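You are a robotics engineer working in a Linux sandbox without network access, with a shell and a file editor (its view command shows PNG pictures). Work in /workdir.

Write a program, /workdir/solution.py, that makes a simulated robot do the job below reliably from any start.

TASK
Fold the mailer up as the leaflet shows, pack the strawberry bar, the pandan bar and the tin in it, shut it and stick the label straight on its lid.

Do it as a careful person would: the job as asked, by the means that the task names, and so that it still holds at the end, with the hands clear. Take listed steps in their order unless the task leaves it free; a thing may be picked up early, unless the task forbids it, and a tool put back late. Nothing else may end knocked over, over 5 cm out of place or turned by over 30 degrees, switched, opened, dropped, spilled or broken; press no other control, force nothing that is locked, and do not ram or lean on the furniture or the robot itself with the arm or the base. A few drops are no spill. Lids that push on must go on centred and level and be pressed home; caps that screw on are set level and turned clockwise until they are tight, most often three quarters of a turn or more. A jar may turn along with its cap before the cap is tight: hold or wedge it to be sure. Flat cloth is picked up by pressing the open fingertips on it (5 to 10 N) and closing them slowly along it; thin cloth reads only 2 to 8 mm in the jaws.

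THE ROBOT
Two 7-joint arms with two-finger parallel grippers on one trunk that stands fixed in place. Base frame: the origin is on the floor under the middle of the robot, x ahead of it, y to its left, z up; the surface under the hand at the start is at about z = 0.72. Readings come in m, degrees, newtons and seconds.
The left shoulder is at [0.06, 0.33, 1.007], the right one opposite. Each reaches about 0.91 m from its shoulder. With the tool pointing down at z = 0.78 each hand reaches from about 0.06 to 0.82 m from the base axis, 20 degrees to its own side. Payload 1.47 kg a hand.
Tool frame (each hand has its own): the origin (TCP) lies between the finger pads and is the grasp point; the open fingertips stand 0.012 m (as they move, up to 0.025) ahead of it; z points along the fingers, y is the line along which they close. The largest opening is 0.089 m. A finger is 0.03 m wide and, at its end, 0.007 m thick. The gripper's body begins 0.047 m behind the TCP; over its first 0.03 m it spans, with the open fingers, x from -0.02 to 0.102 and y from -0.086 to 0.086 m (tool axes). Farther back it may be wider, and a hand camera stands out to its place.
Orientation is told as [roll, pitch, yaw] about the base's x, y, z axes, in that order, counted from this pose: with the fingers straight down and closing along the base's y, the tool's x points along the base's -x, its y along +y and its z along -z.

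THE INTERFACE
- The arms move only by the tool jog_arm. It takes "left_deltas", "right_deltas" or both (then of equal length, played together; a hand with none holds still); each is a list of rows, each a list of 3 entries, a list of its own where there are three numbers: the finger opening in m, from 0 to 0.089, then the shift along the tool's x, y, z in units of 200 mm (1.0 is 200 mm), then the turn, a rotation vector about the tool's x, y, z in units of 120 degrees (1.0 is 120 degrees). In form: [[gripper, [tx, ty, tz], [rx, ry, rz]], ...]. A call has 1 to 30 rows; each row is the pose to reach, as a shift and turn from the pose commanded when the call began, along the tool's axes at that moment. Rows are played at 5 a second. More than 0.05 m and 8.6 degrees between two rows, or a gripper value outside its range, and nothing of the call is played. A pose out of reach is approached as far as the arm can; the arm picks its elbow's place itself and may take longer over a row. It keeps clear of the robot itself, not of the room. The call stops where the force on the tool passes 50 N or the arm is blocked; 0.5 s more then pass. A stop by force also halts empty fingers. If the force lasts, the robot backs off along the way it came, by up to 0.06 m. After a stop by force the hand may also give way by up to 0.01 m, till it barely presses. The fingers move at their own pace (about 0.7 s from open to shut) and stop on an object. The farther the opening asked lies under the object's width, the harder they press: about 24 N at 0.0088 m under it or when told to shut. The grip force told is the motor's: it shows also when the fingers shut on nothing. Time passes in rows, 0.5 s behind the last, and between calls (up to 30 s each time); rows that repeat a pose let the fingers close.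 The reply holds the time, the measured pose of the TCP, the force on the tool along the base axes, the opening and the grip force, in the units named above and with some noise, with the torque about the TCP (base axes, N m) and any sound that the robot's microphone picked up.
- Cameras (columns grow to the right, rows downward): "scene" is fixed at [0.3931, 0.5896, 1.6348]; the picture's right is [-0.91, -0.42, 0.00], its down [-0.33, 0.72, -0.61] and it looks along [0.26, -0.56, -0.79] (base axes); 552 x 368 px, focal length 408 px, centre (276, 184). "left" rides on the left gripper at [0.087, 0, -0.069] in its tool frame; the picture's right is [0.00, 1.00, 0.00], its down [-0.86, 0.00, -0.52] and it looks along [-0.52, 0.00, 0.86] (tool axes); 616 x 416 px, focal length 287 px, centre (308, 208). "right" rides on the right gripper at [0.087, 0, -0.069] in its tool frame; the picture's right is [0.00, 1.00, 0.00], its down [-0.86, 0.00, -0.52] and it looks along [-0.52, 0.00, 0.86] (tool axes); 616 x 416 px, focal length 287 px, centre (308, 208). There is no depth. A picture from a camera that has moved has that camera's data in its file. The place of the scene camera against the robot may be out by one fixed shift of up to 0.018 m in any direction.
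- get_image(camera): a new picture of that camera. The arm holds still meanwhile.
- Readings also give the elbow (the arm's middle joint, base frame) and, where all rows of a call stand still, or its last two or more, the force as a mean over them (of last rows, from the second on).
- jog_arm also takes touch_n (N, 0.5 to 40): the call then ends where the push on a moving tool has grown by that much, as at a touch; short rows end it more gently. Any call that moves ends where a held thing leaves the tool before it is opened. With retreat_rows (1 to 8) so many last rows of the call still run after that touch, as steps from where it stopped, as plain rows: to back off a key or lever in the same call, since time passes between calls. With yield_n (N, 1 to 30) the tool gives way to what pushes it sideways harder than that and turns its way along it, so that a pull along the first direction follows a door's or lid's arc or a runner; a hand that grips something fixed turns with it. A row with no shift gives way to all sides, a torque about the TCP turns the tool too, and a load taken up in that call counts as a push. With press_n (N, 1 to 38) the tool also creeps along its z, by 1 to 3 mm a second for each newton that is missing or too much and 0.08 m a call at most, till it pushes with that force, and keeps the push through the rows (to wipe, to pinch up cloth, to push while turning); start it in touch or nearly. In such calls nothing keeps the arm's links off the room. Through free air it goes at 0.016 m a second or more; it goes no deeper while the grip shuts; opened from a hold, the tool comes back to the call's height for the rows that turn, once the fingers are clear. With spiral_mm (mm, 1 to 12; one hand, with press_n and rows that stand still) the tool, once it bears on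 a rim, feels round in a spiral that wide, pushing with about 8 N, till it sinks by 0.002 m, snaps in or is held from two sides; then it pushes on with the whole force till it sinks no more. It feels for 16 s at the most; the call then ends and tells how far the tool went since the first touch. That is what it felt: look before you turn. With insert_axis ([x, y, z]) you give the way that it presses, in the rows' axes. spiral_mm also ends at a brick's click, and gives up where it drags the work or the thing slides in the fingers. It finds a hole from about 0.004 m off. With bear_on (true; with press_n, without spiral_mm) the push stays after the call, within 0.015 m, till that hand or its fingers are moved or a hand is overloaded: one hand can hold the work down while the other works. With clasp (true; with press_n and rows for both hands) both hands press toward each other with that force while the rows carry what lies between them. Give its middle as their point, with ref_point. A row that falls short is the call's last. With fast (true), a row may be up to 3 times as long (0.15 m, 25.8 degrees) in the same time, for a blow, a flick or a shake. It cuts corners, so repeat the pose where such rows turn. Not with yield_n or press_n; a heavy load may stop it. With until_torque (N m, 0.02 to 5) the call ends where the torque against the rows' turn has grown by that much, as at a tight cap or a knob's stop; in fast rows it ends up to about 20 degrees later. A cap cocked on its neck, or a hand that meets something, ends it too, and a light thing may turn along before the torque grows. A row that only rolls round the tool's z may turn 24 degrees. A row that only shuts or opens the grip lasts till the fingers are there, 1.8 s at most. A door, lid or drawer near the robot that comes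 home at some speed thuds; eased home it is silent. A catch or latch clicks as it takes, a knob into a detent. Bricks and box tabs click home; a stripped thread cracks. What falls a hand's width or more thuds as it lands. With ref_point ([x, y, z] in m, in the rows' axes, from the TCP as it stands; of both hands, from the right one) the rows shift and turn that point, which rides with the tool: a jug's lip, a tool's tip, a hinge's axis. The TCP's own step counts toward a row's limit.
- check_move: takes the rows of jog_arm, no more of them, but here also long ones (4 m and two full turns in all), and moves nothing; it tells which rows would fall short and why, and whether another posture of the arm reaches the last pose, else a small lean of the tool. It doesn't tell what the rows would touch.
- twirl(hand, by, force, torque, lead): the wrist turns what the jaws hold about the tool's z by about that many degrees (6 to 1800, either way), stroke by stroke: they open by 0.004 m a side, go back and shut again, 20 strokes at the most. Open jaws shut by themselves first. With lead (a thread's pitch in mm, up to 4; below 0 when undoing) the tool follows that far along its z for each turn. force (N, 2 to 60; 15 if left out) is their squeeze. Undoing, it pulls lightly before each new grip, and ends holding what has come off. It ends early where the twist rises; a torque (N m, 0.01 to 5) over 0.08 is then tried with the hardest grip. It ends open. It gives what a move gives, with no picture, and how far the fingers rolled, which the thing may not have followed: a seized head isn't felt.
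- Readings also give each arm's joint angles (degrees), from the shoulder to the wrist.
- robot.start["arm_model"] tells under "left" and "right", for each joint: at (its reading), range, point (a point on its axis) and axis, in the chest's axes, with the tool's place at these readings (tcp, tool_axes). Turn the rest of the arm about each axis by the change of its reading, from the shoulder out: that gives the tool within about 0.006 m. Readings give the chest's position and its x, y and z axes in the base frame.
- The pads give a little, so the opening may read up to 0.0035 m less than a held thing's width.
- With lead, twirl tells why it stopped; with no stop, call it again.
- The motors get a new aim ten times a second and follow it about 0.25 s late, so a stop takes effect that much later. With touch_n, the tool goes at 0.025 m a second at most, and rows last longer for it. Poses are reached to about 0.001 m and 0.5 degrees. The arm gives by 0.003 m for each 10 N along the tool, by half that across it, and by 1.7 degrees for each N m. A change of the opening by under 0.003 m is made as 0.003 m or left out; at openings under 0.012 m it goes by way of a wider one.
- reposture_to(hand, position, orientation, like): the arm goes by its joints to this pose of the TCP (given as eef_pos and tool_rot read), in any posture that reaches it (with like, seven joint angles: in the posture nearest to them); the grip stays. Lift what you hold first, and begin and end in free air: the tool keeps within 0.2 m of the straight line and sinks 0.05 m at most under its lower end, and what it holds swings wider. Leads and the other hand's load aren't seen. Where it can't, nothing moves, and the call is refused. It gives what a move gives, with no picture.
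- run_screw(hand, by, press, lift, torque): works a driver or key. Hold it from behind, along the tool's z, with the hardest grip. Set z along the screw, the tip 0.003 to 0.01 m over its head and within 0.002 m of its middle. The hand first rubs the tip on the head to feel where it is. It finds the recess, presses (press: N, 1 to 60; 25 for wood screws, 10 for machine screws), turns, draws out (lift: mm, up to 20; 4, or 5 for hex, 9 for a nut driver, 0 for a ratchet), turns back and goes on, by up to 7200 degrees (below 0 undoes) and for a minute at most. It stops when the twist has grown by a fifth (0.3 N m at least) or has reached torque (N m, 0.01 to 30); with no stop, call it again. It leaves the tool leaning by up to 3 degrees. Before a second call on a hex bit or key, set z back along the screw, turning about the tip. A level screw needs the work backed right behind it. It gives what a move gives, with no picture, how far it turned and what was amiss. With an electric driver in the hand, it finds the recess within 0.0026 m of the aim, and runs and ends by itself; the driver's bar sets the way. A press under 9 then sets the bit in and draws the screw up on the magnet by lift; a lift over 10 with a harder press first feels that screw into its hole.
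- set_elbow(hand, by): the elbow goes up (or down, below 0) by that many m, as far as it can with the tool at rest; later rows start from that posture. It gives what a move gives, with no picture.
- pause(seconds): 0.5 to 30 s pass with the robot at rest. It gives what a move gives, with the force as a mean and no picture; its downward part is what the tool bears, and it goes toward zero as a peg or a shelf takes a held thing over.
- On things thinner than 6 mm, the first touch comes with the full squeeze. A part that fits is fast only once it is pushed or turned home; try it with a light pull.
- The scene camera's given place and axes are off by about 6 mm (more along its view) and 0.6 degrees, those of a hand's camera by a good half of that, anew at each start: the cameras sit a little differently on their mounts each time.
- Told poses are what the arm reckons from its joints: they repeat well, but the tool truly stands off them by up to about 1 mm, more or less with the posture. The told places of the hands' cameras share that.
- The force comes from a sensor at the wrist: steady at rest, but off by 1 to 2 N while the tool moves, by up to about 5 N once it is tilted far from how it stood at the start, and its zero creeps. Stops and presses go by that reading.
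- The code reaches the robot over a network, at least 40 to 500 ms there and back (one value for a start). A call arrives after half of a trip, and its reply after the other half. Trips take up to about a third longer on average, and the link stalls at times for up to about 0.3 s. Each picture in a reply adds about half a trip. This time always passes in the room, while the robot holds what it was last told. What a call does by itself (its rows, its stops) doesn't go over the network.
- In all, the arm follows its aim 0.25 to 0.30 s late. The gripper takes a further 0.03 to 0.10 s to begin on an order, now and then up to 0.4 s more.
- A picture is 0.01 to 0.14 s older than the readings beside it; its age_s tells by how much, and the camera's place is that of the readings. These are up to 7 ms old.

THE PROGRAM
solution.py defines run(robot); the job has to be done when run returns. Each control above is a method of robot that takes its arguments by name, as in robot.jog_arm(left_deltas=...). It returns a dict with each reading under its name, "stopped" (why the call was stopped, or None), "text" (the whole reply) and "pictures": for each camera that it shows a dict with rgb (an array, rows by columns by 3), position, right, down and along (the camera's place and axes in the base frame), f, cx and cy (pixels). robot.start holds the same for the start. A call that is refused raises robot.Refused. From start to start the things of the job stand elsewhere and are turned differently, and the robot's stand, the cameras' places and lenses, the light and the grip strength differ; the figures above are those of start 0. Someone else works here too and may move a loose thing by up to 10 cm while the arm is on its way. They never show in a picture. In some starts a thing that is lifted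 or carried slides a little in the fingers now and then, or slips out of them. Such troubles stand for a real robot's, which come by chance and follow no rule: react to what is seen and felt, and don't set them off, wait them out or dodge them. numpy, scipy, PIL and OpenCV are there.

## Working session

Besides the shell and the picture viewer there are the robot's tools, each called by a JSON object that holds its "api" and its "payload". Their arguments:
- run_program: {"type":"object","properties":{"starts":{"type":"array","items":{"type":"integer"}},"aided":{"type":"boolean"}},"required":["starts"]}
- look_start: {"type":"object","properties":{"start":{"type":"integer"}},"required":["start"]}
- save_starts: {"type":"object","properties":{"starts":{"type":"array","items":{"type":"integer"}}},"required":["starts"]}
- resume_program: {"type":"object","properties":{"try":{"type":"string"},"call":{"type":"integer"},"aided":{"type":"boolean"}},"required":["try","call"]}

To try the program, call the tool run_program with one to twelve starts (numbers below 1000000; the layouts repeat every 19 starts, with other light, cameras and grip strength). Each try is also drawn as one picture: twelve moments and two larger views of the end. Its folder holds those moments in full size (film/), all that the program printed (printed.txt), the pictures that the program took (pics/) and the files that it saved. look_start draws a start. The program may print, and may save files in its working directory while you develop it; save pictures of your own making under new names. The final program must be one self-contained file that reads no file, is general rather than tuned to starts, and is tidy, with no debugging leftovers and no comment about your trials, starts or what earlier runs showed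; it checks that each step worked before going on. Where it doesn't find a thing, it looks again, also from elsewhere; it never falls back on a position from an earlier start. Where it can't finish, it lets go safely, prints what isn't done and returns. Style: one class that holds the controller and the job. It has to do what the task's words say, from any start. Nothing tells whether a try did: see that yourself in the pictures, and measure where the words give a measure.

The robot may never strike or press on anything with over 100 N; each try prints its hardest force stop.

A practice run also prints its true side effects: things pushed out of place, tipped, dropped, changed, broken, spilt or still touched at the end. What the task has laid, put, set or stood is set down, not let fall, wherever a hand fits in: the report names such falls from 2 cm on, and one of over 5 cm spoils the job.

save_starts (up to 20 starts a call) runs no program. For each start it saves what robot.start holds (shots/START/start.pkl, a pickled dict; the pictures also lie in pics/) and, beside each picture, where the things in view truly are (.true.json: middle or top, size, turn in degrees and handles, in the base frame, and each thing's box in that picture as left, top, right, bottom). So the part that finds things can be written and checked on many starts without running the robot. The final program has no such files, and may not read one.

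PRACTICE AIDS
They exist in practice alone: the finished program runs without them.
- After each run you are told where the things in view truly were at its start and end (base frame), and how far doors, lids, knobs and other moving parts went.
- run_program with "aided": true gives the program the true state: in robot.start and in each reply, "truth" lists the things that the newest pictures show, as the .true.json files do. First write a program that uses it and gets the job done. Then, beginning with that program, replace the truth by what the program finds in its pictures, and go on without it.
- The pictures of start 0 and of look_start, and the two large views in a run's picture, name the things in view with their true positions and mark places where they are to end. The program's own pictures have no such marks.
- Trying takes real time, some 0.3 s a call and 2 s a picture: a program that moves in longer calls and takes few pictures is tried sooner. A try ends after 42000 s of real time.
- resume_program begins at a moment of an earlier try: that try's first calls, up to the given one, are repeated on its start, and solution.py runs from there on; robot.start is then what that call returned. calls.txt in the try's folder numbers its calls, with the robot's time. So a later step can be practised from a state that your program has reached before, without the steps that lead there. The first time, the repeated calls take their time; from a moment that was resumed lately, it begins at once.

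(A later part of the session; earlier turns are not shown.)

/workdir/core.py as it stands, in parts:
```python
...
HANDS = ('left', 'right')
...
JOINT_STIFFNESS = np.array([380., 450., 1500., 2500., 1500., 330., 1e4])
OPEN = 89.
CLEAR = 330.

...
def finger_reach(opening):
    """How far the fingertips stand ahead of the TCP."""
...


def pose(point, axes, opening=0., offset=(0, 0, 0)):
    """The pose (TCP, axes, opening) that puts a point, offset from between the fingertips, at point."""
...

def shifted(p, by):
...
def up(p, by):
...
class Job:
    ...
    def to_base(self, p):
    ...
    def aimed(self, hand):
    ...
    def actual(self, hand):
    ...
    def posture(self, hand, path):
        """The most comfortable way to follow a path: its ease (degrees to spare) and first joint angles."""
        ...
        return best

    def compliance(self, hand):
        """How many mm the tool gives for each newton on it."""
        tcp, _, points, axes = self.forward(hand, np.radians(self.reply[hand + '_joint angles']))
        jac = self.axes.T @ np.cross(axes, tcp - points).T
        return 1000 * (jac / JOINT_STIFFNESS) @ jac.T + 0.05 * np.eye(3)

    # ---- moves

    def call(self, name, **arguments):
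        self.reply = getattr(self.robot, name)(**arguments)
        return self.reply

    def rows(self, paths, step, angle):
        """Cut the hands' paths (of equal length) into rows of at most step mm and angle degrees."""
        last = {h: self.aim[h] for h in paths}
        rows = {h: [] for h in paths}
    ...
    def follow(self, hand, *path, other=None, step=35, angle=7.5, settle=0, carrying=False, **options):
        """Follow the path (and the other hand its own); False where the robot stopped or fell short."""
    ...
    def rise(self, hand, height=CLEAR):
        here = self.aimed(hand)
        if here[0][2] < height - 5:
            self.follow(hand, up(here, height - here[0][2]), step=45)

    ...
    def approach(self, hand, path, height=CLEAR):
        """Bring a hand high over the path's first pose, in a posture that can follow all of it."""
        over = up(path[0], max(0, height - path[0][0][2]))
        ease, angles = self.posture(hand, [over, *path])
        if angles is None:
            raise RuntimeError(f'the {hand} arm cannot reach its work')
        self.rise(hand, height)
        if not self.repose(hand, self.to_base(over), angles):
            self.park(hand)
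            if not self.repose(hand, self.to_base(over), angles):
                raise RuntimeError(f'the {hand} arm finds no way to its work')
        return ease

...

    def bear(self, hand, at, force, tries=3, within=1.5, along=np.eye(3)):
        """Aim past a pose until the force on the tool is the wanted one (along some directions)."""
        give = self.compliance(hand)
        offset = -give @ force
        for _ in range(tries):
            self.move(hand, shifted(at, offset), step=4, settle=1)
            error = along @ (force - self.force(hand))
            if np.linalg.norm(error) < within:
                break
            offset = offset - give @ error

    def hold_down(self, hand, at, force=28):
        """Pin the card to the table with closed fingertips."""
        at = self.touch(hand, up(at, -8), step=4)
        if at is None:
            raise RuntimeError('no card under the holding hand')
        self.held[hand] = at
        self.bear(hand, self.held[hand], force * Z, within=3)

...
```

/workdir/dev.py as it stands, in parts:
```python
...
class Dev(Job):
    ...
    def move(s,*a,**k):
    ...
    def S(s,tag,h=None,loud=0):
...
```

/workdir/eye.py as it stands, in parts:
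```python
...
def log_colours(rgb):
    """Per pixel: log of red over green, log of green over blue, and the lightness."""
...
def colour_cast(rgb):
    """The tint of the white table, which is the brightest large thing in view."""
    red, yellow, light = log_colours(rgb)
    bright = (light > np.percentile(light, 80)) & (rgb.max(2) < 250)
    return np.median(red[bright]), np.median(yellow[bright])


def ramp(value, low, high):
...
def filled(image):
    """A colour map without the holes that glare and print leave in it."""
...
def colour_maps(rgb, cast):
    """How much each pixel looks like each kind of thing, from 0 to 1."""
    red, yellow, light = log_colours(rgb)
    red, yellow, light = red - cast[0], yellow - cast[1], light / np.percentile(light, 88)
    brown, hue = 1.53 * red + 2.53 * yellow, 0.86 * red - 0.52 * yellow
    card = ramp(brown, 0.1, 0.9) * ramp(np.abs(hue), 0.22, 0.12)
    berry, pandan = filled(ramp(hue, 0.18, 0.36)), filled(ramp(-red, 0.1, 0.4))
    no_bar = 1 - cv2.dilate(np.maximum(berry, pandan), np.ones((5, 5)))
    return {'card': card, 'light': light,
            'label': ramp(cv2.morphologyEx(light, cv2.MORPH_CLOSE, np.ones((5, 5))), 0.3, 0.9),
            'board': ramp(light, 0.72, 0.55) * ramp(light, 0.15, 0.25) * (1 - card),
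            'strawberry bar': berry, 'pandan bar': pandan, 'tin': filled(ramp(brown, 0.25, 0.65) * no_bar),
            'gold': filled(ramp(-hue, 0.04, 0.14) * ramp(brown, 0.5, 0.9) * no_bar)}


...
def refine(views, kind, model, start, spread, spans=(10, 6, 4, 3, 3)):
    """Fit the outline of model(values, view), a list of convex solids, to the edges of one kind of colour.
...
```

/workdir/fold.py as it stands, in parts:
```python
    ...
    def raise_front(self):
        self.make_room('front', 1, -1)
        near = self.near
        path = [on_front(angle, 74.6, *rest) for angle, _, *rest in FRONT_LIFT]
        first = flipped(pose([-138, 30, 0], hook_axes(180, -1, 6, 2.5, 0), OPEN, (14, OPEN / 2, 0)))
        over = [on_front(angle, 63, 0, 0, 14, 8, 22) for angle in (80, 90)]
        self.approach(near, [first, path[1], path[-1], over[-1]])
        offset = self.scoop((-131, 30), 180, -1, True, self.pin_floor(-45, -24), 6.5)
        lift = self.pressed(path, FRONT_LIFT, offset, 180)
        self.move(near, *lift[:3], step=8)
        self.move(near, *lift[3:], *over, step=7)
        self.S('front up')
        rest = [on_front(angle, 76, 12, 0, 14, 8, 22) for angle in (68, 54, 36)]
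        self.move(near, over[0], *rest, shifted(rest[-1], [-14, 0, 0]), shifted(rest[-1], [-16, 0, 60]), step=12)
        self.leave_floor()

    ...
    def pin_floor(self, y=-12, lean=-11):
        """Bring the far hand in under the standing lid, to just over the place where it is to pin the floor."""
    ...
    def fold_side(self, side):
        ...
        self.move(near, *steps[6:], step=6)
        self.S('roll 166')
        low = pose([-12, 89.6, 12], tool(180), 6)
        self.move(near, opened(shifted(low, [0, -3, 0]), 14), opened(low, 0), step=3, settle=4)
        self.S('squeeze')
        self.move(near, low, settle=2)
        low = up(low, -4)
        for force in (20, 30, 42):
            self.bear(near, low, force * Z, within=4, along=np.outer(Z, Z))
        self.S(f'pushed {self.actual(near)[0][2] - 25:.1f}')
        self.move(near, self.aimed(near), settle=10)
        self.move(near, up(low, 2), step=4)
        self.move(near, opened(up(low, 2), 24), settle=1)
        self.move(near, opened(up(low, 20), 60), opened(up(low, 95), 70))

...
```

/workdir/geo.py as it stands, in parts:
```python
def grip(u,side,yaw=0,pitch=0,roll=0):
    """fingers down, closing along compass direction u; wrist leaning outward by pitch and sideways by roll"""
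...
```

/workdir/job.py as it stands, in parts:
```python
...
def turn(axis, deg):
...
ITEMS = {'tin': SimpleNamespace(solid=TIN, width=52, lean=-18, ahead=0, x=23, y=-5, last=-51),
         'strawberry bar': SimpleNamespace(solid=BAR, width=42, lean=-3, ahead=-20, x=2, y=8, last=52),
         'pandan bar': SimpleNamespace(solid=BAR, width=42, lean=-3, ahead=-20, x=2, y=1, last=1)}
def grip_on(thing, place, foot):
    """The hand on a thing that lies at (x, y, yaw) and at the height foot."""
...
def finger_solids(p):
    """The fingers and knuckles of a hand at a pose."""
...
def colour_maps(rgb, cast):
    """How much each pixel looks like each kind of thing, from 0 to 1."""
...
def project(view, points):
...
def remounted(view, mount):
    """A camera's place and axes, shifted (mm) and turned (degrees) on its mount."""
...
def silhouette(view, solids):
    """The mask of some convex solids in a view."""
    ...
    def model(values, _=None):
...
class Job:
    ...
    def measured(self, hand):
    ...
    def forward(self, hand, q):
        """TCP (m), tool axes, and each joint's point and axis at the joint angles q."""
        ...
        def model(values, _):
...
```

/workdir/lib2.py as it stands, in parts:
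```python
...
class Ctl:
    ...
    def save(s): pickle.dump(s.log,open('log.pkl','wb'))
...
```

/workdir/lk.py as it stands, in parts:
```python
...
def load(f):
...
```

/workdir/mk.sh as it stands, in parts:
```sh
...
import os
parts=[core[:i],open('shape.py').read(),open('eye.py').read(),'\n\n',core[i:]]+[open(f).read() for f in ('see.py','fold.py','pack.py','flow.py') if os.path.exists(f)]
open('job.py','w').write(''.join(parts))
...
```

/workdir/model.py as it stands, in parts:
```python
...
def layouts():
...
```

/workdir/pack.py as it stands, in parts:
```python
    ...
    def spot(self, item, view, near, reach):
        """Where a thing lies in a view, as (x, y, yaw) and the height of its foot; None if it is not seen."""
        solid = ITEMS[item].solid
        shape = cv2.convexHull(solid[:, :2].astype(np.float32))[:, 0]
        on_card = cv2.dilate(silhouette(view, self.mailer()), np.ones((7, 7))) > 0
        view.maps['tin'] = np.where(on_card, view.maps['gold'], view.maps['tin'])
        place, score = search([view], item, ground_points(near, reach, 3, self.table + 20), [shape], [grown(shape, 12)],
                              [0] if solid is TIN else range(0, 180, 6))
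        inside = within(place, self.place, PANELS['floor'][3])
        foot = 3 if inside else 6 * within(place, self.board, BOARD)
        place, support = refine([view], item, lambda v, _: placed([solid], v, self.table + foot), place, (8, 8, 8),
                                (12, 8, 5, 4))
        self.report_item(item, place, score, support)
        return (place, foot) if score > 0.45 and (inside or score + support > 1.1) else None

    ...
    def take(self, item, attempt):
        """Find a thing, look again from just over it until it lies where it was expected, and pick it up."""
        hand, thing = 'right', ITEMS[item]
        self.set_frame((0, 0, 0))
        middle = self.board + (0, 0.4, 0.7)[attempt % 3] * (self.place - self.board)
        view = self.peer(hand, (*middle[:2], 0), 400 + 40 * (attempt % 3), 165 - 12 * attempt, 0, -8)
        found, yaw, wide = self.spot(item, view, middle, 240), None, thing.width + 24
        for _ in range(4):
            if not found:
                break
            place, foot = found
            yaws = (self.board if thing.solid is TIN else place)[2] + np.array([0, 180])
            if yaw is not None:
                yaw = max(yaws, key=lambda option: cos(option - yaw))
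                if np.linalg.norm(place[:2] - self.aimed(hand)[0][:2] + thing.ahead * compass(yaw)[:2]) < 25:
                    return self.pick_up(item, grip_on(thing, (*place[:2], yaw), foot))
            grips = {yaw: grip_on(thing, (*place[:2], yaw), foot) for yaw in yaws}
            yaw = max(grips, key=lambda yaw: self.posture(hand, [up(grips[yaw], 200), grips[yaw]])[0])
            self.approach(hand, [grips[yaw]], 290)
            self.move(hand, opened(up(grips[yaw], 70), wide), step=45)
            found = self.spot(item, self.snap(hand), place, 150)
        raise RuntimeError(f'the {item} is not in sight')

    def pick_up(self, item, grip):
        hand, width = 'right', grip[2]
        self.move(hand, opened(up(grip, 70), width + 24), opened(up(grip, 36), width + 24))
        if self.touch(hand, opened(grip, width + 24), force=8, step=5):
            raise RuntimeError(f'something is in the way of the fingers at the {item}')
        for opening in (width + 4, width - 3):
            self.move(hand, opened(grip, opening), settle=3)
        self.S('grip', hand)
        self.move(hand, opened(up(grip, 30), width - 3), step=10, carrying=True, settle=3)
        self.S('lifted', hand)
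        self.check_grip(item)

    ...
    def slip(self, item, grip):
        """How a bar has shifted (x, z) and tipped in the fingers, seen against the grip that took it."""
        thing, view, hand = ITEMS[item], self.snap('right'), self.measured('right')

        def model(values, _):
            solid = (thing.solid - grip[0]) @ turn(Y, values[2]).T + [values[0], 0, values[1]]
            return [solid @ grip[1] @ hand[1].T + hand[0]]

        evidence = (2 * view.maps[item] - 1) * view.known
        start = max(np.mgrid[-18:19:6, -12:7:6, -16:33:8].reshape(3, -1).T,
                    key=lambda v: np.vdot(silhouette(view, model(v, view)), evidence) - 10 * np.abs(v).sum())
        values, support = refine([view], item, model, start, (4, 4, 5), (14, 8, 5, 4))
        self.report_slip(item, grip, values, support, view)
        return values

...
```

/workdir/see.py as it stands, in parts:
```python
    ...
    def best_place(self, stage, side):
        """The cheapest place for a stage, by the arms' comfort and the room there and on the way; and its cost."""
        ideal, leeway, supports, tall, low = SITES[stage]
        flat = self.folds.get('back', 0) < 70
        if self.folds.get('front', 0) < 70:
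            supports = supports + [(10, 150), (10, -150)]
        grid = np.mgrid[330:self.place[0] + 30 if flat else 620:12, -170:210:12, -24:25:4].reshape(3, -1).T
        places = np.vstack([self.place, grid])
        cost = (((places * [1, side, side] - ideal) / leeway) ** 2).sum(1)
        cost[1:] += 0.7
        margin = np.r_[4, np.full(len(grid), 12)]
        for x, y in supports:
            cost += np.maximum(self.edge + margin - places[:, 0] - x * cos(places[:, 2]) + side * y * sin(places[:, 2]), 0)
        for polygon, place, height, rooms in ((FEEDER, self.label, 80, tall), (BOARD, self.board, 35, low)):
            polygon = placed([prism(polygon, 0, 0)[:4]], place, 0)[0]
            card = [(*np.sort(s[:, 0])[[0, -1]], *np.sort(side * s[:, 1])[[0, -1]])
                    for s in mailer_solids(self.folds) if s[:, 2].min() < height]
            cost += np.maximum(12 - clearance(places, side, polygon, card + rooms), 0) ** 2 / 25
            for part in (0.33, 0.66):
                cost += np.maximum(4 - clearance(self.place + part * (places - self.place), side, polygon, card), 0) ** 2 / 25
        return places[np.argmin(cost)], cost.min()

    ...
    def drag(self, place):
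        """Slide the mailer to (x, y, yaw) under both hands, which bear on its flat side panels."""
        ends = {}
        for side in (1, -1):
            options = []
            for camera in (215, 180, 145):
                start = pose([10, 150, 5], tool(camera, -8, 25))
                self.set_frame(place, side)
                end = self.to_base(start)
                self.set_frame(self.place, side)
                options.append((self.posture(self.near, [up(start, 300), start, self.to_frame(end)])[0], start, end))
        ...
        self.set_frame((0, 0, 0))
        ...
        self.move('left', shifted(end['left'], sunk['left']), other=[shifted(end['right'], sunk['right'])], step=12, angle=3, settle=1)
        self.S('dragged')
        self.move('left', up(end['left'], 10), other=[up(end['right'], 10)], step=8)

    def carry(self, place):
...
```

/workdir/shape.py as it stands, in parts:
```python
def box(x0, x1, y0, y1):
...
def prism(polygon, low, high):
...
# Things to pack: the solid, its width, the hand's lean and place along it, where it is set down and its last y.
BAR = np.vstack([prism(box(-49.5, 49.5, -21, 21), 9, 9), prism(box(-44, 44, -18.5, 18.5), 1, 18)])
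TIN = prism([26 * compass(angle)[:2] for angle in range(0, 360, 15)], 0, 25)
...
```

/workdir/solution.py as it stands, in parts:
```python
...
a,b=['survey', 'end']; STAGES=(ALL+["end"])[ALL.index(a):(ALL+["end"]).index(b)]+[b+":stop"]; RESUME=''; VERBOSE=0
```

```bash
cd /workdir && cat > t22.py <<'E'
exec(open('/workdir/model.py').read())
exec(open('/workdir/job.py').read())
import pickle
class FakeRobot:
    def __init__(s,i): s.start=pickle.load(open(f'/workdir/shots/{i}/start.pkl','rb'))
J=Job(FakeRobot(8))
c=J.chain['right']
print((c['point']*1000).round(1)); print(c['axis'].round(2)); print(c['tcp']*1000, np.degrees(c['limit']).round(), np.degrees(c['at']).round())
print('wrist in tool', (c['axes'].T@(c['point'][5]-c['tcp'])*1000).round(1))
for q4 in (0,10,25,35,45,55,65):
    q=np.radians([0,10,0,q4,0,60,0]); t,r,p,a=J.forward('right',q); print(q4,np.linalg.norm(p[5]-p[1])*1000)
for i,T in layouts().items():
    out=[]
    for n,th in ITEMS.items():
        if n not in T: out.append(f'{n[:3]} ?'); continue
        t=T[n]; p=1000*np.array(t['centre'][:2]); v=p-[60,-330]; d=np.linalg.norm(v)
        out.append(f"{n[:3]} {p.round().astype(int)} y{t['yaw']:4.0f} d{d:.0f} az{np.degrees(np.arctan2(v[1],v[0])):.0f}")
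    print(i,' | '.join(out))
print({k:(v['centre'],v.get('size')) for k,v in layouts()[14].items() if not k.startswith('mailer ')})
E
python3 t22.py
```

```text
[[  60.1 -329.8 1007.1]
 [  60.1 -329.8 1007.1]
 [  38.1 -476.5 1259.8]
 [  81.  -452.2 1277.6]
 [ 362.9 -244.1 1301.5]
 [ 362.9 -244.1 1301.5]
 [ 420.1 -194.  1204.5]]
[[ 0.    0.    1.  ]
 [-0.99  0.15  0.  ]
 [-0.08 -0.5   0.86]
 [-0.57  0.73  0.37]
 [ 0.74  0.65 -0.14]
 [-0.66  0.75 -0.  ]
 [ 0.   -0.   -1.  ]]
[ 420.3 -194.1 1054.7] [[-175.  175.]
 [-116.  118.]
 [-175.  175.]
 [  -3.  181.]
 [-175.  175.]
 [ -95.  178.]
 [-175.  175.]] [  81.  -30.  -48.  120.  -22.   82. -139.]
wrist in tool [  57.1  -50.2 -246.8]
0 636.0032748029558
10 644.7582348649862
25 648.7435611050332
35 645.272266948189
45 636.9243379538192
55 623.7646796035424
65 605.8957618025139
0 tin [ 650 -333] y-119 d590 az-0 | str [ 670 -221] y-121 d620 az10 | pan [ 735 -257] y-118 d679 az6
1 tin [ 561 -403] y-100 d506 az-8 | str [ 545 -291] y-102 d487 az5 | pan [ 618 -303] y -99 d559 az3
2 tin [ 696 -263] y -84 d640 az6 | str [ 649 -159] y -86 d613 az16 | pan [ 722 -151] y -83 d686 az15
3 tin [ 637 -331] y  -2 d577 az-0 | str [ 528 -361] y  -4 d469 az-4 | pan [ 531 -287] y  -1 d473 az5
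4 tin [ 552 -375] y -98 d494 az-5 | str [ 533 -263] y-100 d478 az8 | pan [ 606 -274] y -97 d549 az6
5 tin [ 579 -154] y-178 d548 az19 | str [ 686 -116] y 180 d662 az19 | pan [ 688 -190] y-177 d643 az13
6 tin [ 499 -390] y -86 d443 az-8 | str [ 456 -284] y -88 d399 az7 | pan [ 530 -279] y -85 d473 az6
7 tin [ 566 -162] y  85 d533 az18 | str [ 591 -273] y  83 d534 az6 | pan [ 517 -266] y  86 d461 az8
8 tin [ 479 -305] y 172 d420 az3 | str [ 591 -286] y 170 d533 az5 | pan [ 580 -359] y 173 d521 az-3
9 tin [ 673 -287] y -84 d615 az4 | str [ 627 -183] y -86 d586 az15 | pan [ 701 -176] y -83 d659 az14
10 tin [ 652 -256] y-102 d597 az7 | str [ 639 -143] y-104 d608 az18 | pan [ 711 -158] y-101 d673 az15
11 tin [ 576 -293] y -80 d517 az4 | str [ 522 -193] y -82 d482 az17 | pan [ 595 -180] y -79 d556 az16
12 tin [ 589 -268] y-102 d533 az7 | str [ 577 -155] y-104 d546 az19 | pan [ 649 -171] y-101 d610 az15
13 tin [ 570 -181] y -91 d531 az16 | str [537 -72] y -93 d542 az28 | pan [611 -73] y -90 d608 az25
14 tin [ 724 -237] y -83 d670 az8 | str [ 676 -134] y -85 d646 az18 | pan [ 749 -125] y -82 d719 az17
15 tin [ 583 -287] y  46 d525 az5 | str [ 534 -390] y  44 d478 az-7 | pan [ 480 -339] y  47 d420 az-1
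16 tin [ 737 -306] y -89 d677 az2 | str [ 701 -198] y -91 d654 az12 | pan [ 775 -197] y -88 d727 az11
17 tin [ 675 -402] y -72 d619 az-7 | str [ 608 -310] y -74 d548 az2 | pan [ 678 -287] y -71 d619 az4
18 tin [ 579 -220] y  83 d531 az12 | str [ 601 -331] y  81 d541 az-0 | pan [ 528 -323] y  84 d468 az1
{'mailer': ([0.524, 0.162, 0.721], [0.186, 0.113, 0.003]), 'strawberry bar': ([0.676, -0.134, 0.735], [0.099, 0.042, 0.018]), 'pandan bar': ([0.749, -0.125, 0.735], [0.099, 0.042, 0.018]), 'tin': ([0.724, -0.237, 0.738], [0.052, 0.052, 0.025]), 'label': ([0.733, 0.386, 0.795], [0.1, 0.092, 0.0]), 'label feeder': ([0.77, 0.387, 0.757], [0.12, 0.118, 0.075])}
```

```bash
cd /workdir && tail -40 runs/069_start52/trace.txt; ls runs/069_start52 runs/069_start52/pics | tail -50
```

```text
== tin @544 t=1154
544 room pack 1 [463. -38.  -1.] -> [463. -38.  -1.] cost 0.4
548 spot tin [ 724. -237.    1.] 0.86 1.00 err [0.2 0. ]: F 0.5 0.5 -1.0 g 0/17 | back=89 | 464 -39 1 -91.0 t0
552 spot tin [ 723. -238.    3.] 0.67 0.77 err [-0.5 -0.5]: F 0.6 0.4 -1.0 g 76/0 |  | 464 -39 1 -91.0 t0
556 grip: F 0.6 0.3 -0.8 g 52/5 |  | 464 -39 1 -91.0 t0
557 lifted: F 0.5 0.4 -1.7 g 52/4 |  | 464 -39 1 -91.0 t0
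565 low: F 0.6 0.6 -1.3 g 52/4 | Li=89
566 down 0.0: F -0.3 -0.6 3.2 g 52/5 | 
568 pushed: F 0.6 0.7 -0.8 g 58/0 | 
575 spot tin [486. -90.   1.] 0.59 0.42 err [-0.6 -1.3]: F 0.5 0.5 -1.2 g 0/17 | 
== bar1 @575 t=1220
578 spot str [ 678. -133.   94.] 0.87 0.87 err [1.1 1.1]: F 0.6 0.5 -0.9 g 0/17 |  | 464 -40 1 -91.0 t0
582 spot str [ 677. -134.   94.] 0.75 0.53 err [-0.2  0.4]: F 0.3 0.5 -0.8 g 66/0 |  | 464 -40 1 -91.0 t0
586 grip: F 0.4 0.6 -0.7 g 42/5 |  | 464 -40 1 -91.0 t0
587 lifted: F 0.4 0.5 -1.3 g 42/5 |  | 464 -40 1 -91.0 t0
592 slip [-6.   5.7 -8.5] 0.76 true centre [-0.  -0.1  0. ] t0: F 0.5 0.6 -1.2 g 42/5 | 
593 low: F 0.4 0.5 -1.1 g 42/6 | 
594 down 0.0: F 0.3 0.0 2.5 g 42/6 | 
596 pushed: F 0.4 0.3 -1.0 g 48/0 | 
603 spot str [470.  14. 177.] 0.67 0.38 err [0.5 0.8]: F 0.6 0.3 -1.0 g 0/16 | 
== bar2 @603 t=1281
606 spot pan [ 752. -125.   97.] 0.89 0.98 err [0.9 1.2]: F 0.5 0.2 -1.1 g 0/16 |  | 465 -40 1 -91.0 t0
610 spot pan [553.  52. 162.] 0.03 0.00 err [-198.2  177.9]: F 0.7 0.4 -1.1 g 0/17 | 
613 spot pan [553.  52. 162.] 0.03 0.00 err [-198.2  177.9]: F 0.3 0.5 -0.8 g 0/16 | 
616 spot pan [ 752. -125.   97.] 0.60 1.00 err [0.7 0.9]: F 0.4 0.5 -1.0 g 0/16 |  | 465 -40 1 -91.0 t0
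619 spot pan [553.  52. 162.] 0.03 0.00 err [-198.2  177.9]: F 0.5 0.1 -1.0 g 0/16 | 
622 spot pan [ 553. -128.   42.] 0.03 0.00 err [-198.2   -2.1]: F 0.6 0.2 -0.9 g 0/16 | 
625 spot pan [ 355. -274.   90.] 0.53 0.36 err [-396.1 -147.9]: F 0.4 0.3 -1.0 g 0/16 |  | 465 -40 1 -91.0 t0
628 spot pan [553.  52. 162.] 0.03 0.00 err [-198.2  177.9]: F 0.4 0.3 -1.1 g 0/16 | 
631 spot pan [553.  52. 162.] 0.03 0.00 err [-198.2  177.9]: F 0.3 0.4 -0.8 g 0/16 | 
634 spot pan [ 752. -125.   98.] 0.88 0.92 err [1.3 1.2]: F 0.2 0.5 -0.9 g 0/16 |  | 465 -40 1 -91.0 t0
638 spot pan [553.  52. 162.] 0.03 0.00 err [-198.2  177.9]: F 0.5 0.1 -1.0 g 0/17 | 
641 spot pan [553.  52. 162.] 0.03 0.00 err [-198.2  177.9]: F 0.5 0.4 -1.0 g 0/17 | 
644 spot pan [ 752. -125.   97.] 0.90 1.00 err [1.3 0.7]: F 0.3 0.5 -0.9 g 0/16 |  | 465 -40 1 -91.0 t0
647 spot pan [553.  52. 162.] 0.03 0.00 err [-198.2  177.9]: F 0.4 0.2 -0.8 g 0/17 | 
650 spot pan [553.  52. 162.] 0.03 0.00 err [-198.2  177.9]: F 0.4 0.2 -0.9 g 0/16 | 
653 spot pan [ 752. -125.   97.] 0.82 1.00 err [0.8 0.7]: F 0.2 0.2 -0.8 g 0/17 |  | 465 -40 1 -91.0 t0
656 spot pan [553.  52. 162.] 0.03 0.00 err [-198.2  177.9]: F 0.4 0.1 -1.0 g 0/17 | 
659 spot pan [553.  52. 162.] 0.03 0.00 err [-198.2  177.9]: F 0.3 0.4 -0.9 g 0/17 | 
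662 spot pan [ 752. -125.   97.] 0.33 0.91 err [0.7 1. ]: F 0.3 0.3 -1.1 g 0/16 |  | 465 -40 1 -91.0 t0
610_right.json
610_right.png
633_right.json
633_right.png
637_right.json
637_right.png
641_right.json
641_right.png
651_right.json
651_right.png
662_right.json
662_right.png
665_right.json
665_right.png
670_right.json
670_right.png
673_right.json
673_right.png
676_right.json
676_right.png
679_right.json
679_right.png
682_right.json
682_right.png
685_right.json
685_right.png
688_right.json
688_right.png
691_right.json
691_right.png
694_right.json
694_right.png
698_right.json
698_right.png
701_right.json
701_right.png
704_right.json
704_right.png
707_right.json
707_right.png
710_right.json
710_right.png
713_right.json
713_right.png
716_right.json
716_right.png
720_right.json
720_right.png
723_right.json
723_right.png
```

```bash
cd /workdir && ls runs/069_start52/pics/*.png | xargs -n1 basename | tail -24 | tr '\n' ' '; cat up.py; grep -n "get_image" runs/069_start52/calls.txt | tail -22 | cut -c1-80
```

```text
633_right.png 637_right.png 641_right.png 651_right.png 662_right.png 665_right.png 670_right.png 673_right.png 676_right.png 679_right.png 682_right.png 685_right.png 688_right.png 691_right.png 694_right.png 698_right.png 701_right.png 704_right.png 707_right.png 710_right.png 713_right.png 716_right.png 720_right.png 723_right.png import sys
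from PIL import Image
# usage: up.py out scale cols rot files...
out=sys.argv[1]; sc=float(sys.argv[2]); cols=int(sys.argv[3]); rot=int(sys.argv[4]); fs=sys.argv[5:]
from PIL import ImageDraw
ims=[Image.open(f).convert('RGB').rotate(rot,expand=True) for f in fs]
ims=[i.resize((int(i.width*sc),int(i.height*sc)),Image.LANCZOS) for i in ims]
w=max(i.width for i in ims); h=max(i.height for i in ims)
W=Image.new('RGB',(w*min(cols,len(ims)),h*((len(ims)+cols-1)//cols)))
for j,i in enumerate(ims):
    ImageDraw.Draw(i).text((3,3),fs[j].split('/')[-1],fill=(255,255,0))
    W.paste(i,(w*(j%cols),h*(j//cols)))
W.save(out)
579:579 1234.5 s get_image
589:589 1261.1 s get_image
600:600 1281.6 s get_image
603:603 1285.5 s get_image
607:607 1290.8 s get_image
610:610 1295.1 s get_image
613:613 1298.9 s get_image
616:616 1302.6 s get_image
619:619 1307.0 s get_image
622:622 1310.6 s get_image
625:625 1314.0 s get_image
628:628 1318.3 s get_image
631:631 1323.1 s get_image
635:635 1329.3 s get_image
638:638 1334.5 s get_image
641:641 1338.4 s get_image
644:644 1342.3 s get_image
647:647 1346.6 s get_image
650:650 1350.2 s get_image
653:653 1354.3 s get_image
656:656 1358.6 s get_image
659:659 1362.7 s get_image
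```

```bash
cd /workdir && P=runs/069_start52/pics; python3 up.py v/a.png 0.8 2 0 $P/673_right.png $P/676_right.png $P/682_right.png $P/691_right.png $P/701_right.png $P/723_right.png
```

```text
(no output)
```

View /workdir/v/a.png

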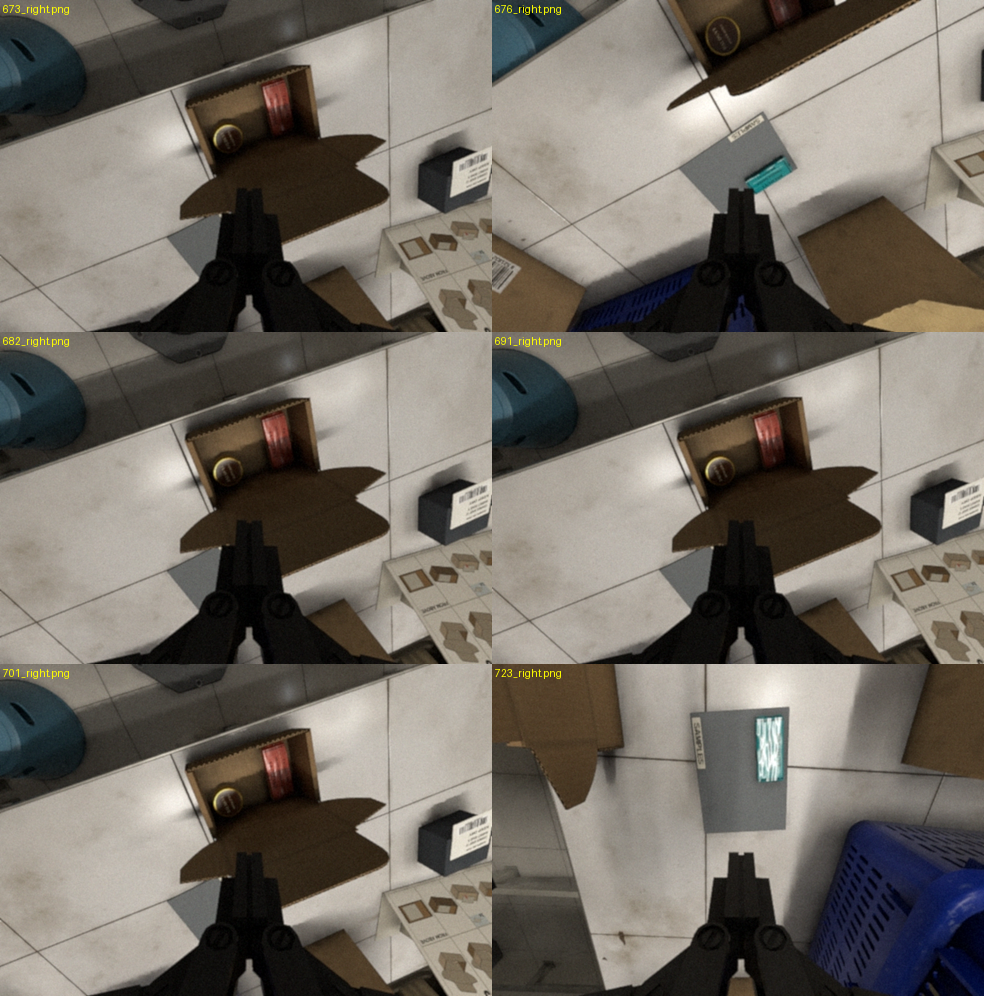

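```bash
cd /workdir && cat > t23.py <<'E'
exec(open('/workdir/job.py').read())
import json,pickle,sys,glob
from PIL import Image
np.set_printoptions(suppress=True)
def view_of(f,cast=None):
    rgb=np.array(Image.open(f).convert('RGB')); p=json.load(open(f[:-4]+'.json'))
    axes=Rotation.from_matrix(np.transpose([p[k] for k in('right','down','along')])).as_matrix()
    return SimpleNamespace(hand='right',place=1000*np.array(p['position']),axes=axes,focal=p['f'],centre=np.array([p['cx'],p['cy']]),maps=colour_maps(rgb,cast),known=np.ones(rgb.shape[:2],np.float32),rgb=rgb)
if __name__=='__main__':
    run='069_start52'; st=pickle.load(open(f'runs/{run}/state_bar2.pkl','rb')); L=pickle.load(open(f'runs/{run}/log.pkl','rb'))
    o=[o for o in L if o['n']==591][0]; J=Job.__new__(Job); J.reply=o; hand=J.measured('right')
    v=view_of(f'runs/{run}/pics/662_right.png',st['cast']['right']); v.place,v.axes=remounted(v,st['mount']['right'])
    v.known-=cv2.dilate(silhouette(v,finger_solids(hand)),np.ones((19,19)))
    thing=ITEMS['strawberry bar']; grip=grip_on(thing,(0,0,0),0)
    def model(values,_=None):
        solid=(thing.solid-grip[0])@turn(Y,values[2]).T+[values[0],0,values[1]]
        return [solid@grip[1]@hand[1].T+hand[0]]
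    ims=[]
    for base in (v.rgb,np.dstack([255*v.maps['strawberry bar']*v.known]*3).astype(np.uint8)):
        im=cv2.resize(base,None,fx=3,fy=3,interpolation=cv2.INTER_CUBIC)
        for val,col in (((0,0,0),(0,255,0)),((-6,5.7,-8.5),(0,100,255))):
            cv2.polylines(im,[cv2.convexHull((3*project(v,model(val)[0])).astype(np.int32))],True,col,1)
        ims.append(im[300:1200,600:1250])
    Image.fromarray(np.hstack(ims)).save('v/a.png')
E
python3 t23.py
```

```text
(no output)
```

View /workdir/v/a.png

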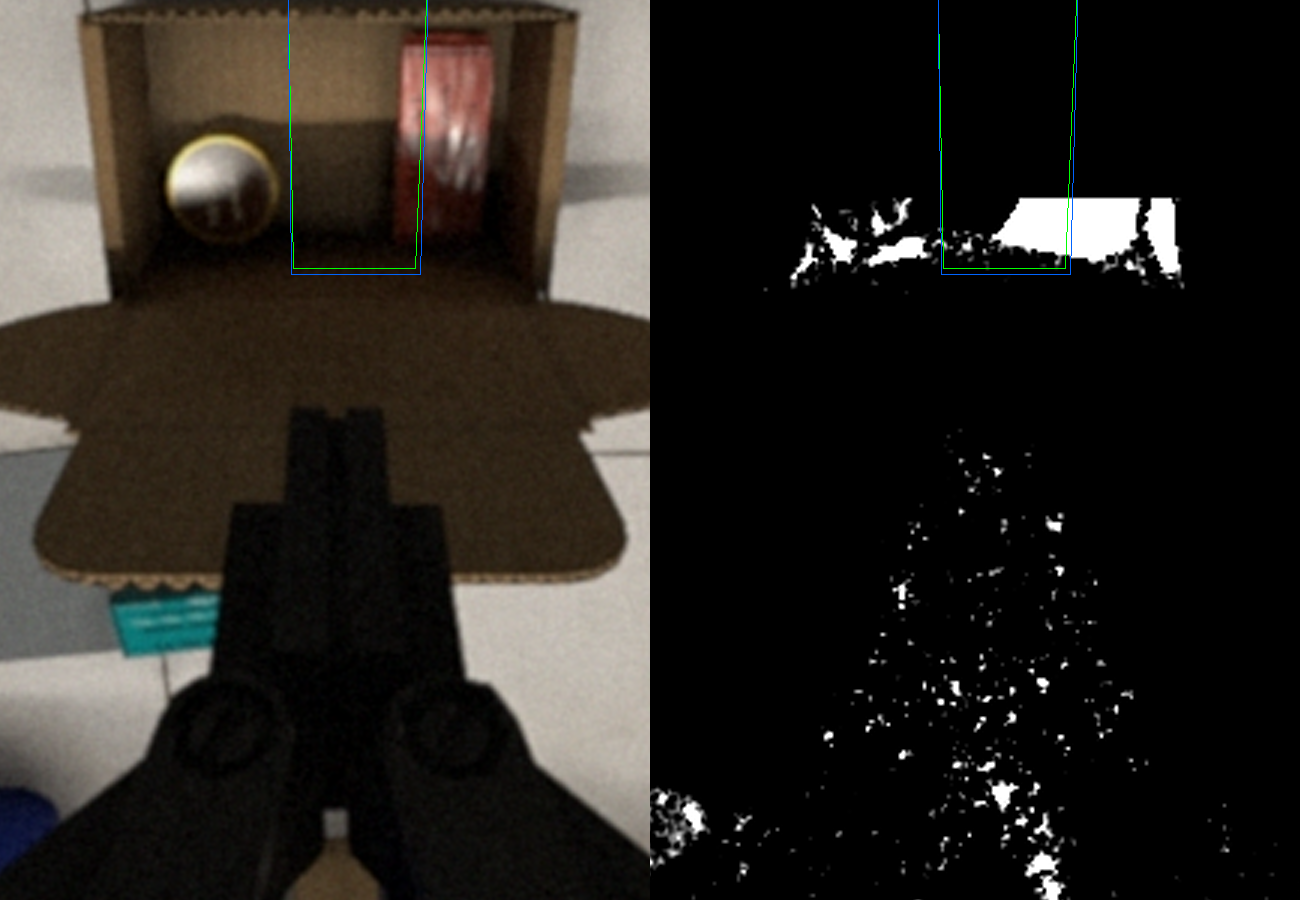

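```bash
cd /workdir && sed -i 's/662_right/651_right/' t23.py && python3 t23.py
```

```text
(no output)
```

View /workdir/v/a.png

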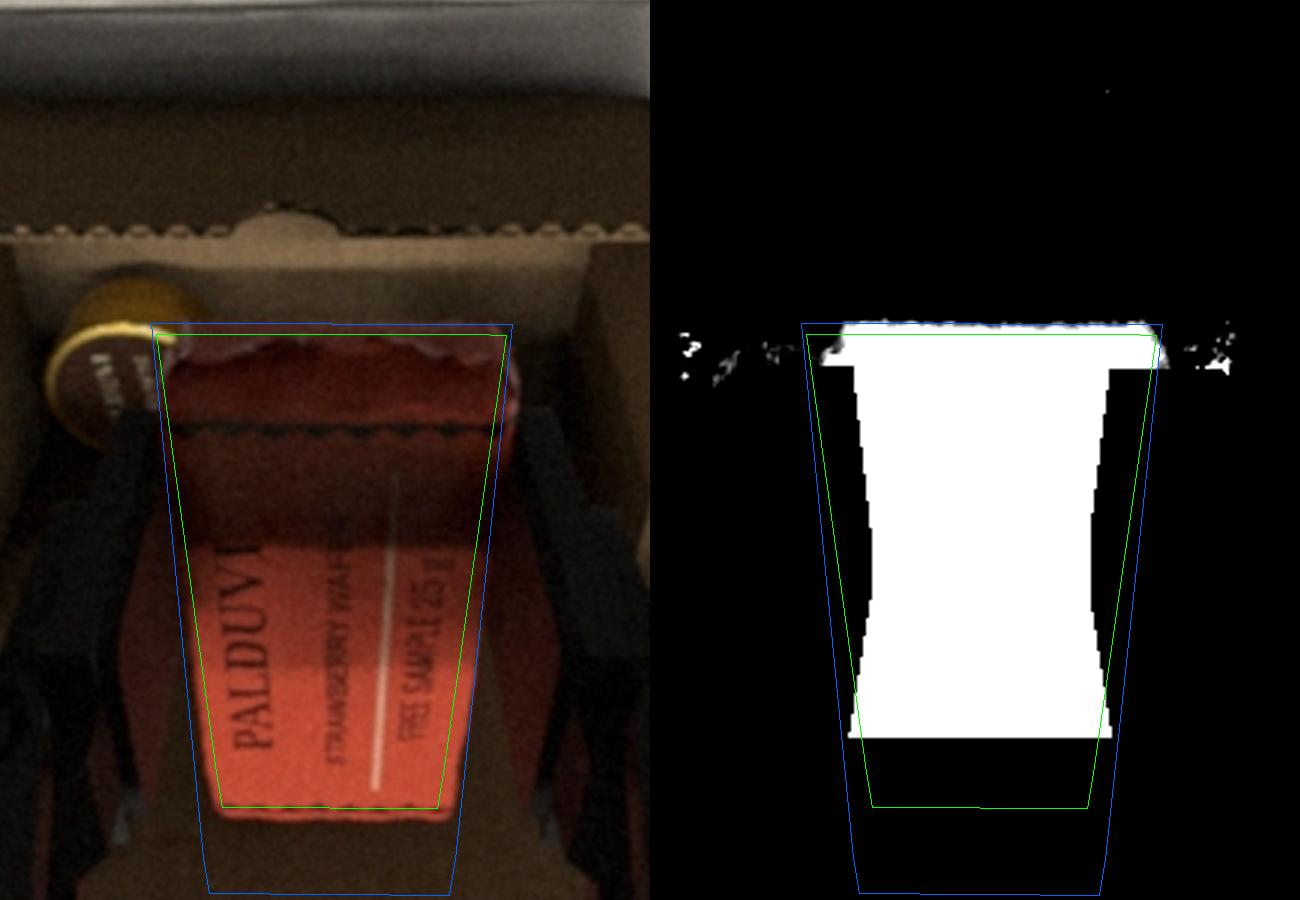

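```bash
cd /workdir && mkdir -p old/c9 && cp core.py shape.py eye.py see.py fold.py pack.py flow.py st.py dev.py old/c9/ && python3 - <<'E'
def sub(f,a,b,n=1):
    s=open(f).read(); assert s.count(a)>=1,(f,a); assert n==0 or s.count(a)==n,(f,a,s.count(a)); open(f,'w').write(s.replace(a,b))
sub('fold.py','self.pin_floor(-45, -24)','self.pin_floor(-22, -25)')
sub('core.py','tries=3, within=1.5, along','tries=3, leeway=1.5, along')
sub('core.py','np.linalg.norm(error) < within','np.linalg.norm(error) < leeway')
sub('core.py','force * Z, within=3)','force * Z, tries=7, leeway=3)')
sub('fold.py','force * Z, within=4,','force * Z, leeway=4,')
sub('core.py','''    # ---- moves
''','''    def overreach(self, hand, p):
        """The level shift toward the shoulder that a pose needs to be within easy reach."""
        tcp, axes, _ = self.to_base(p)
        arm = tcp - WRIST * axes[:, 2] - 1000 * self.chain[hand]['point'][0]
        most = WRIST_ASIDE + np.sqrt(max(ARM ** 2 - arm[2] ** 2, 0))
        return self.axes.T @ (arm * [1, 1, 0]) * min(most / np.hypot(*arm[:2]) - 1, 0)

    def overhead(self, hand, p, height):
        """A pose raised to a height, and drawn in where the arm is too short for that."""
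        over = up(p, max(0, height - p[0][2]))
        return shifted(over, self.overreach(hand, over))

    # ---- moves
''')
sub('core.py',"self.follow(hand, up(here, height - here[0][2]), step=45)","self.follow(hand, self.overhead(hand, here, height), step=45)")
sub('core.py',"over = up(path[0], max(0, height - path[0][0][2]))","over = self.overhead(hand, path[0], height)")
sub('core.py',"OPEN = 89.\n","ARM, WRIST, WRIST_ASIDE = 628., 247., 76.\nOPEN = 89.\n")
sub('shape.py','prism(box(-44, 44, -18.5, 18.5), 1, 18)','prism(box(-45.3, 45.3, -18.5, 18.5), 0.5, 19)')
sub('eye.py','''    red, yellow, light = log_colours(rgb)
    red, yellow, light = red - cast[0], yellow - cast[1], light / np.percentile(light, 88)
''','''    red, yellow, level = log_colours(rgb)
    red, yellow, light = red - cast[0], yellow - cast[1], level / np.percentile(level, 88)
''')
sub('eye.py','''    berry, pandan = filled(ramp(hue, 0.18, 0.36)), filled(ramp(-red, 0.1, 0.4))
''','''    berry = filled(ramp(hue, 0.18, 0.36) * ramp(hue * level, 4, 8))
    pandan = filled(ramp(-red, 0.1, 0.4) * ramp(-red * level, 4, 8))
''')
sub('pack.py','''if score > 0.45 and (inside or score + support > 1.1) else None''','''if inside and score > 0.45 or score + support > 1.15 else None''')
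sub('pack.py','''        evidence = (2 * view.maps[item] - 1) * view.known
        start = max(np.mgrid[-18:19:6, -12:7:6, -16:33:8].reshape(3, -1).T,
                    key=lambda v: np.vdot(silhouette(view, model(v, view)), evidence) - 10 * np.abs(v).sum())
        values, support = refine([view], item, model, start, (4, 4, 5), (14, 8, 5, 4))
''','''        view.known[:] = np.abs(np.arange(view.known.shape[1]) - view.centre[0]) < 0.1 * view.focal
        values, support = refine([view], item, model, (0, 0, 0), (2.5, 4, 6), (36, 20, 8, 4))
''')
sub('pack.py','''            grips = {yaw: grip_on(thing, (*place[:2], yaw), foot) for yaw in yaws}
            yaw = max(grips, key=lambda yaw: self.posture(hand, [up(grips[yaw], 200), grips[yaw]])[0])
''','''            grips = {yaw: self.grip_for(thing, (*place[:2], yaw), foot) for yaw in yaws}
            yaw = max(grips, key=lambda yaw: self.posture(hand, [self.overhead(hand, grips[yaw], 290), grips[yaw]])[0]
                      - 100 * (grips[yaw][1][2, 2] - grip_on(thing, place, foot)[1][2, 2]))
''')
sub('pack.py','''self.pick_up(item, grip_on(thing, (*place[:2], yaw), foot))''','''self.pick_up(item, self.grip_for(thing, (*place[:2], yaw), foot))''')
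sub('pack.py','''    def pick_up(self, item, grip):''','''    def grip_for(self, thing, place, foot):
        """The right hand on a thing, leaning toward the shoulder where that lies far out."""
        tcp, axes, width = grip = grip_on(thing, place, foot)
        short = self.overreach('right', up(grip, 70)) / WRIST
        tips = tcp + finger_reach(width) * axes[:, 2] + 12 * np.linalg.norm(short) * Z
        return pose(tips, turn(np.cross(Z, short), np.degrees(1)) @ axes, width)

    def pick_up(self, item, grip):''')
sub('see.py','''        self.S('dragged')
        self.move('left', up(end['left'], 10), other=[up(end['right'], 10)], step=8)
''','''        beyond = {h: shifted(self.aimed(h), (end[h][0] - self.actual(h)[0]) * [1, 1, 0]) for h in HANDS}
        self.move('left', beyond['left'], other=[beyond['right']], step=6, settle=1)
        self.S('dragged')
        self.move('left', up(end['left'], 10), other=[up(end['right'], 10)], step=8)
''')
sub('see.py','cost[1:] += 0.7','cost[1:] += 0.9')
E
./mk.sh "survey end"; cat > t24.py <<'E'
exec(open('/workdir/t23.py').read().split("if __name__")[0])
run='069_start52'; st=pickle.load(open(f'runs/{run}/state_bar2.pkl','rb')); L=pickle.load(open(f'runs/{run}/log.pkl','rb'))
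class FakeRobot:
    def __init__(s,i): s.start=pickle.load(open(f'/workdir/shots/{i}/start.pkl','rb'))
J=Job(FakeRobot(14)); J.reply=[o for o in L if o['n']==591][0]
v=view_of(f'runs/{run}/pics/651_right.png',st['cast']['right']); v.place,v.axes=remounted(v,st['mount']['right'])
J.snap=lambda h:v; J.report_slip=lambda i,g,v,s,_:print(v.round(1),s)
J.slip('strawberry bar',grip_on(ITEMS['strawberry bar'],(0,0,0),0))
exec(open('/workdir/model.py').read().split('def layouts')[1].split('def draw')[0].join(['def layouts','']))
for i,T in layouts().items():
    if i not in (0,2,5,9,14,16): continue
    for n,th in ITEMS.items():
        t=T[n]; p=1000*np.array(t['centre'][:2]); out=[]
        for k in (0,180):
            yaw=T['pandan bar']['yaw']+k; g=J.grip_for(th,(*p,yaw),6); g0=grip_on(th,(*p,yaw),6)
            out.append(f"ease {J.posture('right',[J.overhead('right',g,290),up(g,70),g,J.overhead('right',g,330)])[0]:.0f} lean {np.degrees(Rotation.from_matrix(g[1]@g0[1].T).magnitude()):.1f} in {np.linalg.norm(J.overreach('right',up(g,330))):.0f}")
        print(i,n[:3],out)
E
python3 t24.py
```

```text
[-0.1  0.  -1. ] 1.0
0 tin ['ease 25 lean 0.0 in 13', 'ease 38 lean 0.0 in 0']
0 str ['ease 26 lean 0.0 in 28', 'ease 40 lean 0.0 in 0']
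0 pan ['ease 26 lean 0.0 in 85', 'ease 28 lean 0.0 in 47']
2 tin ['ease 25 lean 0.0 in 24', 'ease 25 lean 0.0 in 27']
2 str ['ease 34 lean 0.0 in 6', 'ease 40 lean 0.0 in 0']
2 pan ['ease 27 lean 0.0 in 78', 'ease 27 lean 0.0 in 68']
5 tin ['ease 24 lean 0.0 in 9', 'ease 15 lean 0.0 in 0']
5 str ['ease 26 lean 0.0 in 81', 'ease 20 lean 0.0 in 15']
5 pan ['ease 26 lean 0.0 in 63', 'ease 14 lean 0.0 in 0']
9 tin ['ease 38 lean 0.0 in 0', 'ease 33 lean 0.0 in 5']
9 str ['ease 40 lean 0.0 in 0', 'ease 40 lean 0.0 in 0']
9 pan ['ease 27 lean 0.0 in 50', 'ease 27 lean 0.0 in 43']
14 tin ['ease 25 lean 0.0 in 56', 'ease 25 lean 0.0 in 56']
14 str ['ease 27 lean 0.0 in 39', 'ease 27 lean 0.0 in 28']
14 pan ['ease 29 lean 5.6 in 85', 'ease 28 lean 3.2 in 86']
16 tin ['ease 25 lean 0.0 in 63', 'ease 25 lean 0.0 in 63']
16 str ['ease 27 lean 0.0 in 47', 'ease 27 lean 0.0 in 36']
16 pan ['ease 29 lean 7.6 in 84', 'ease 29 lean 5.2 in 85']
```

```bash
cd /workdir && python3 - <<'E'
s=open('pack.py').read()
a='''grips[yaw]])[0]
                      - 100 * (grips[yaw][1][2, 2] - grip_on(thing, place, foot)[1][2, 2]))
'''
assert a in s
open('pack.py','w').write(s.replace(a,'grips[yaw]])[0])\n'))
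E
./mk.sh "survey end"
```

```text
(no output)
```

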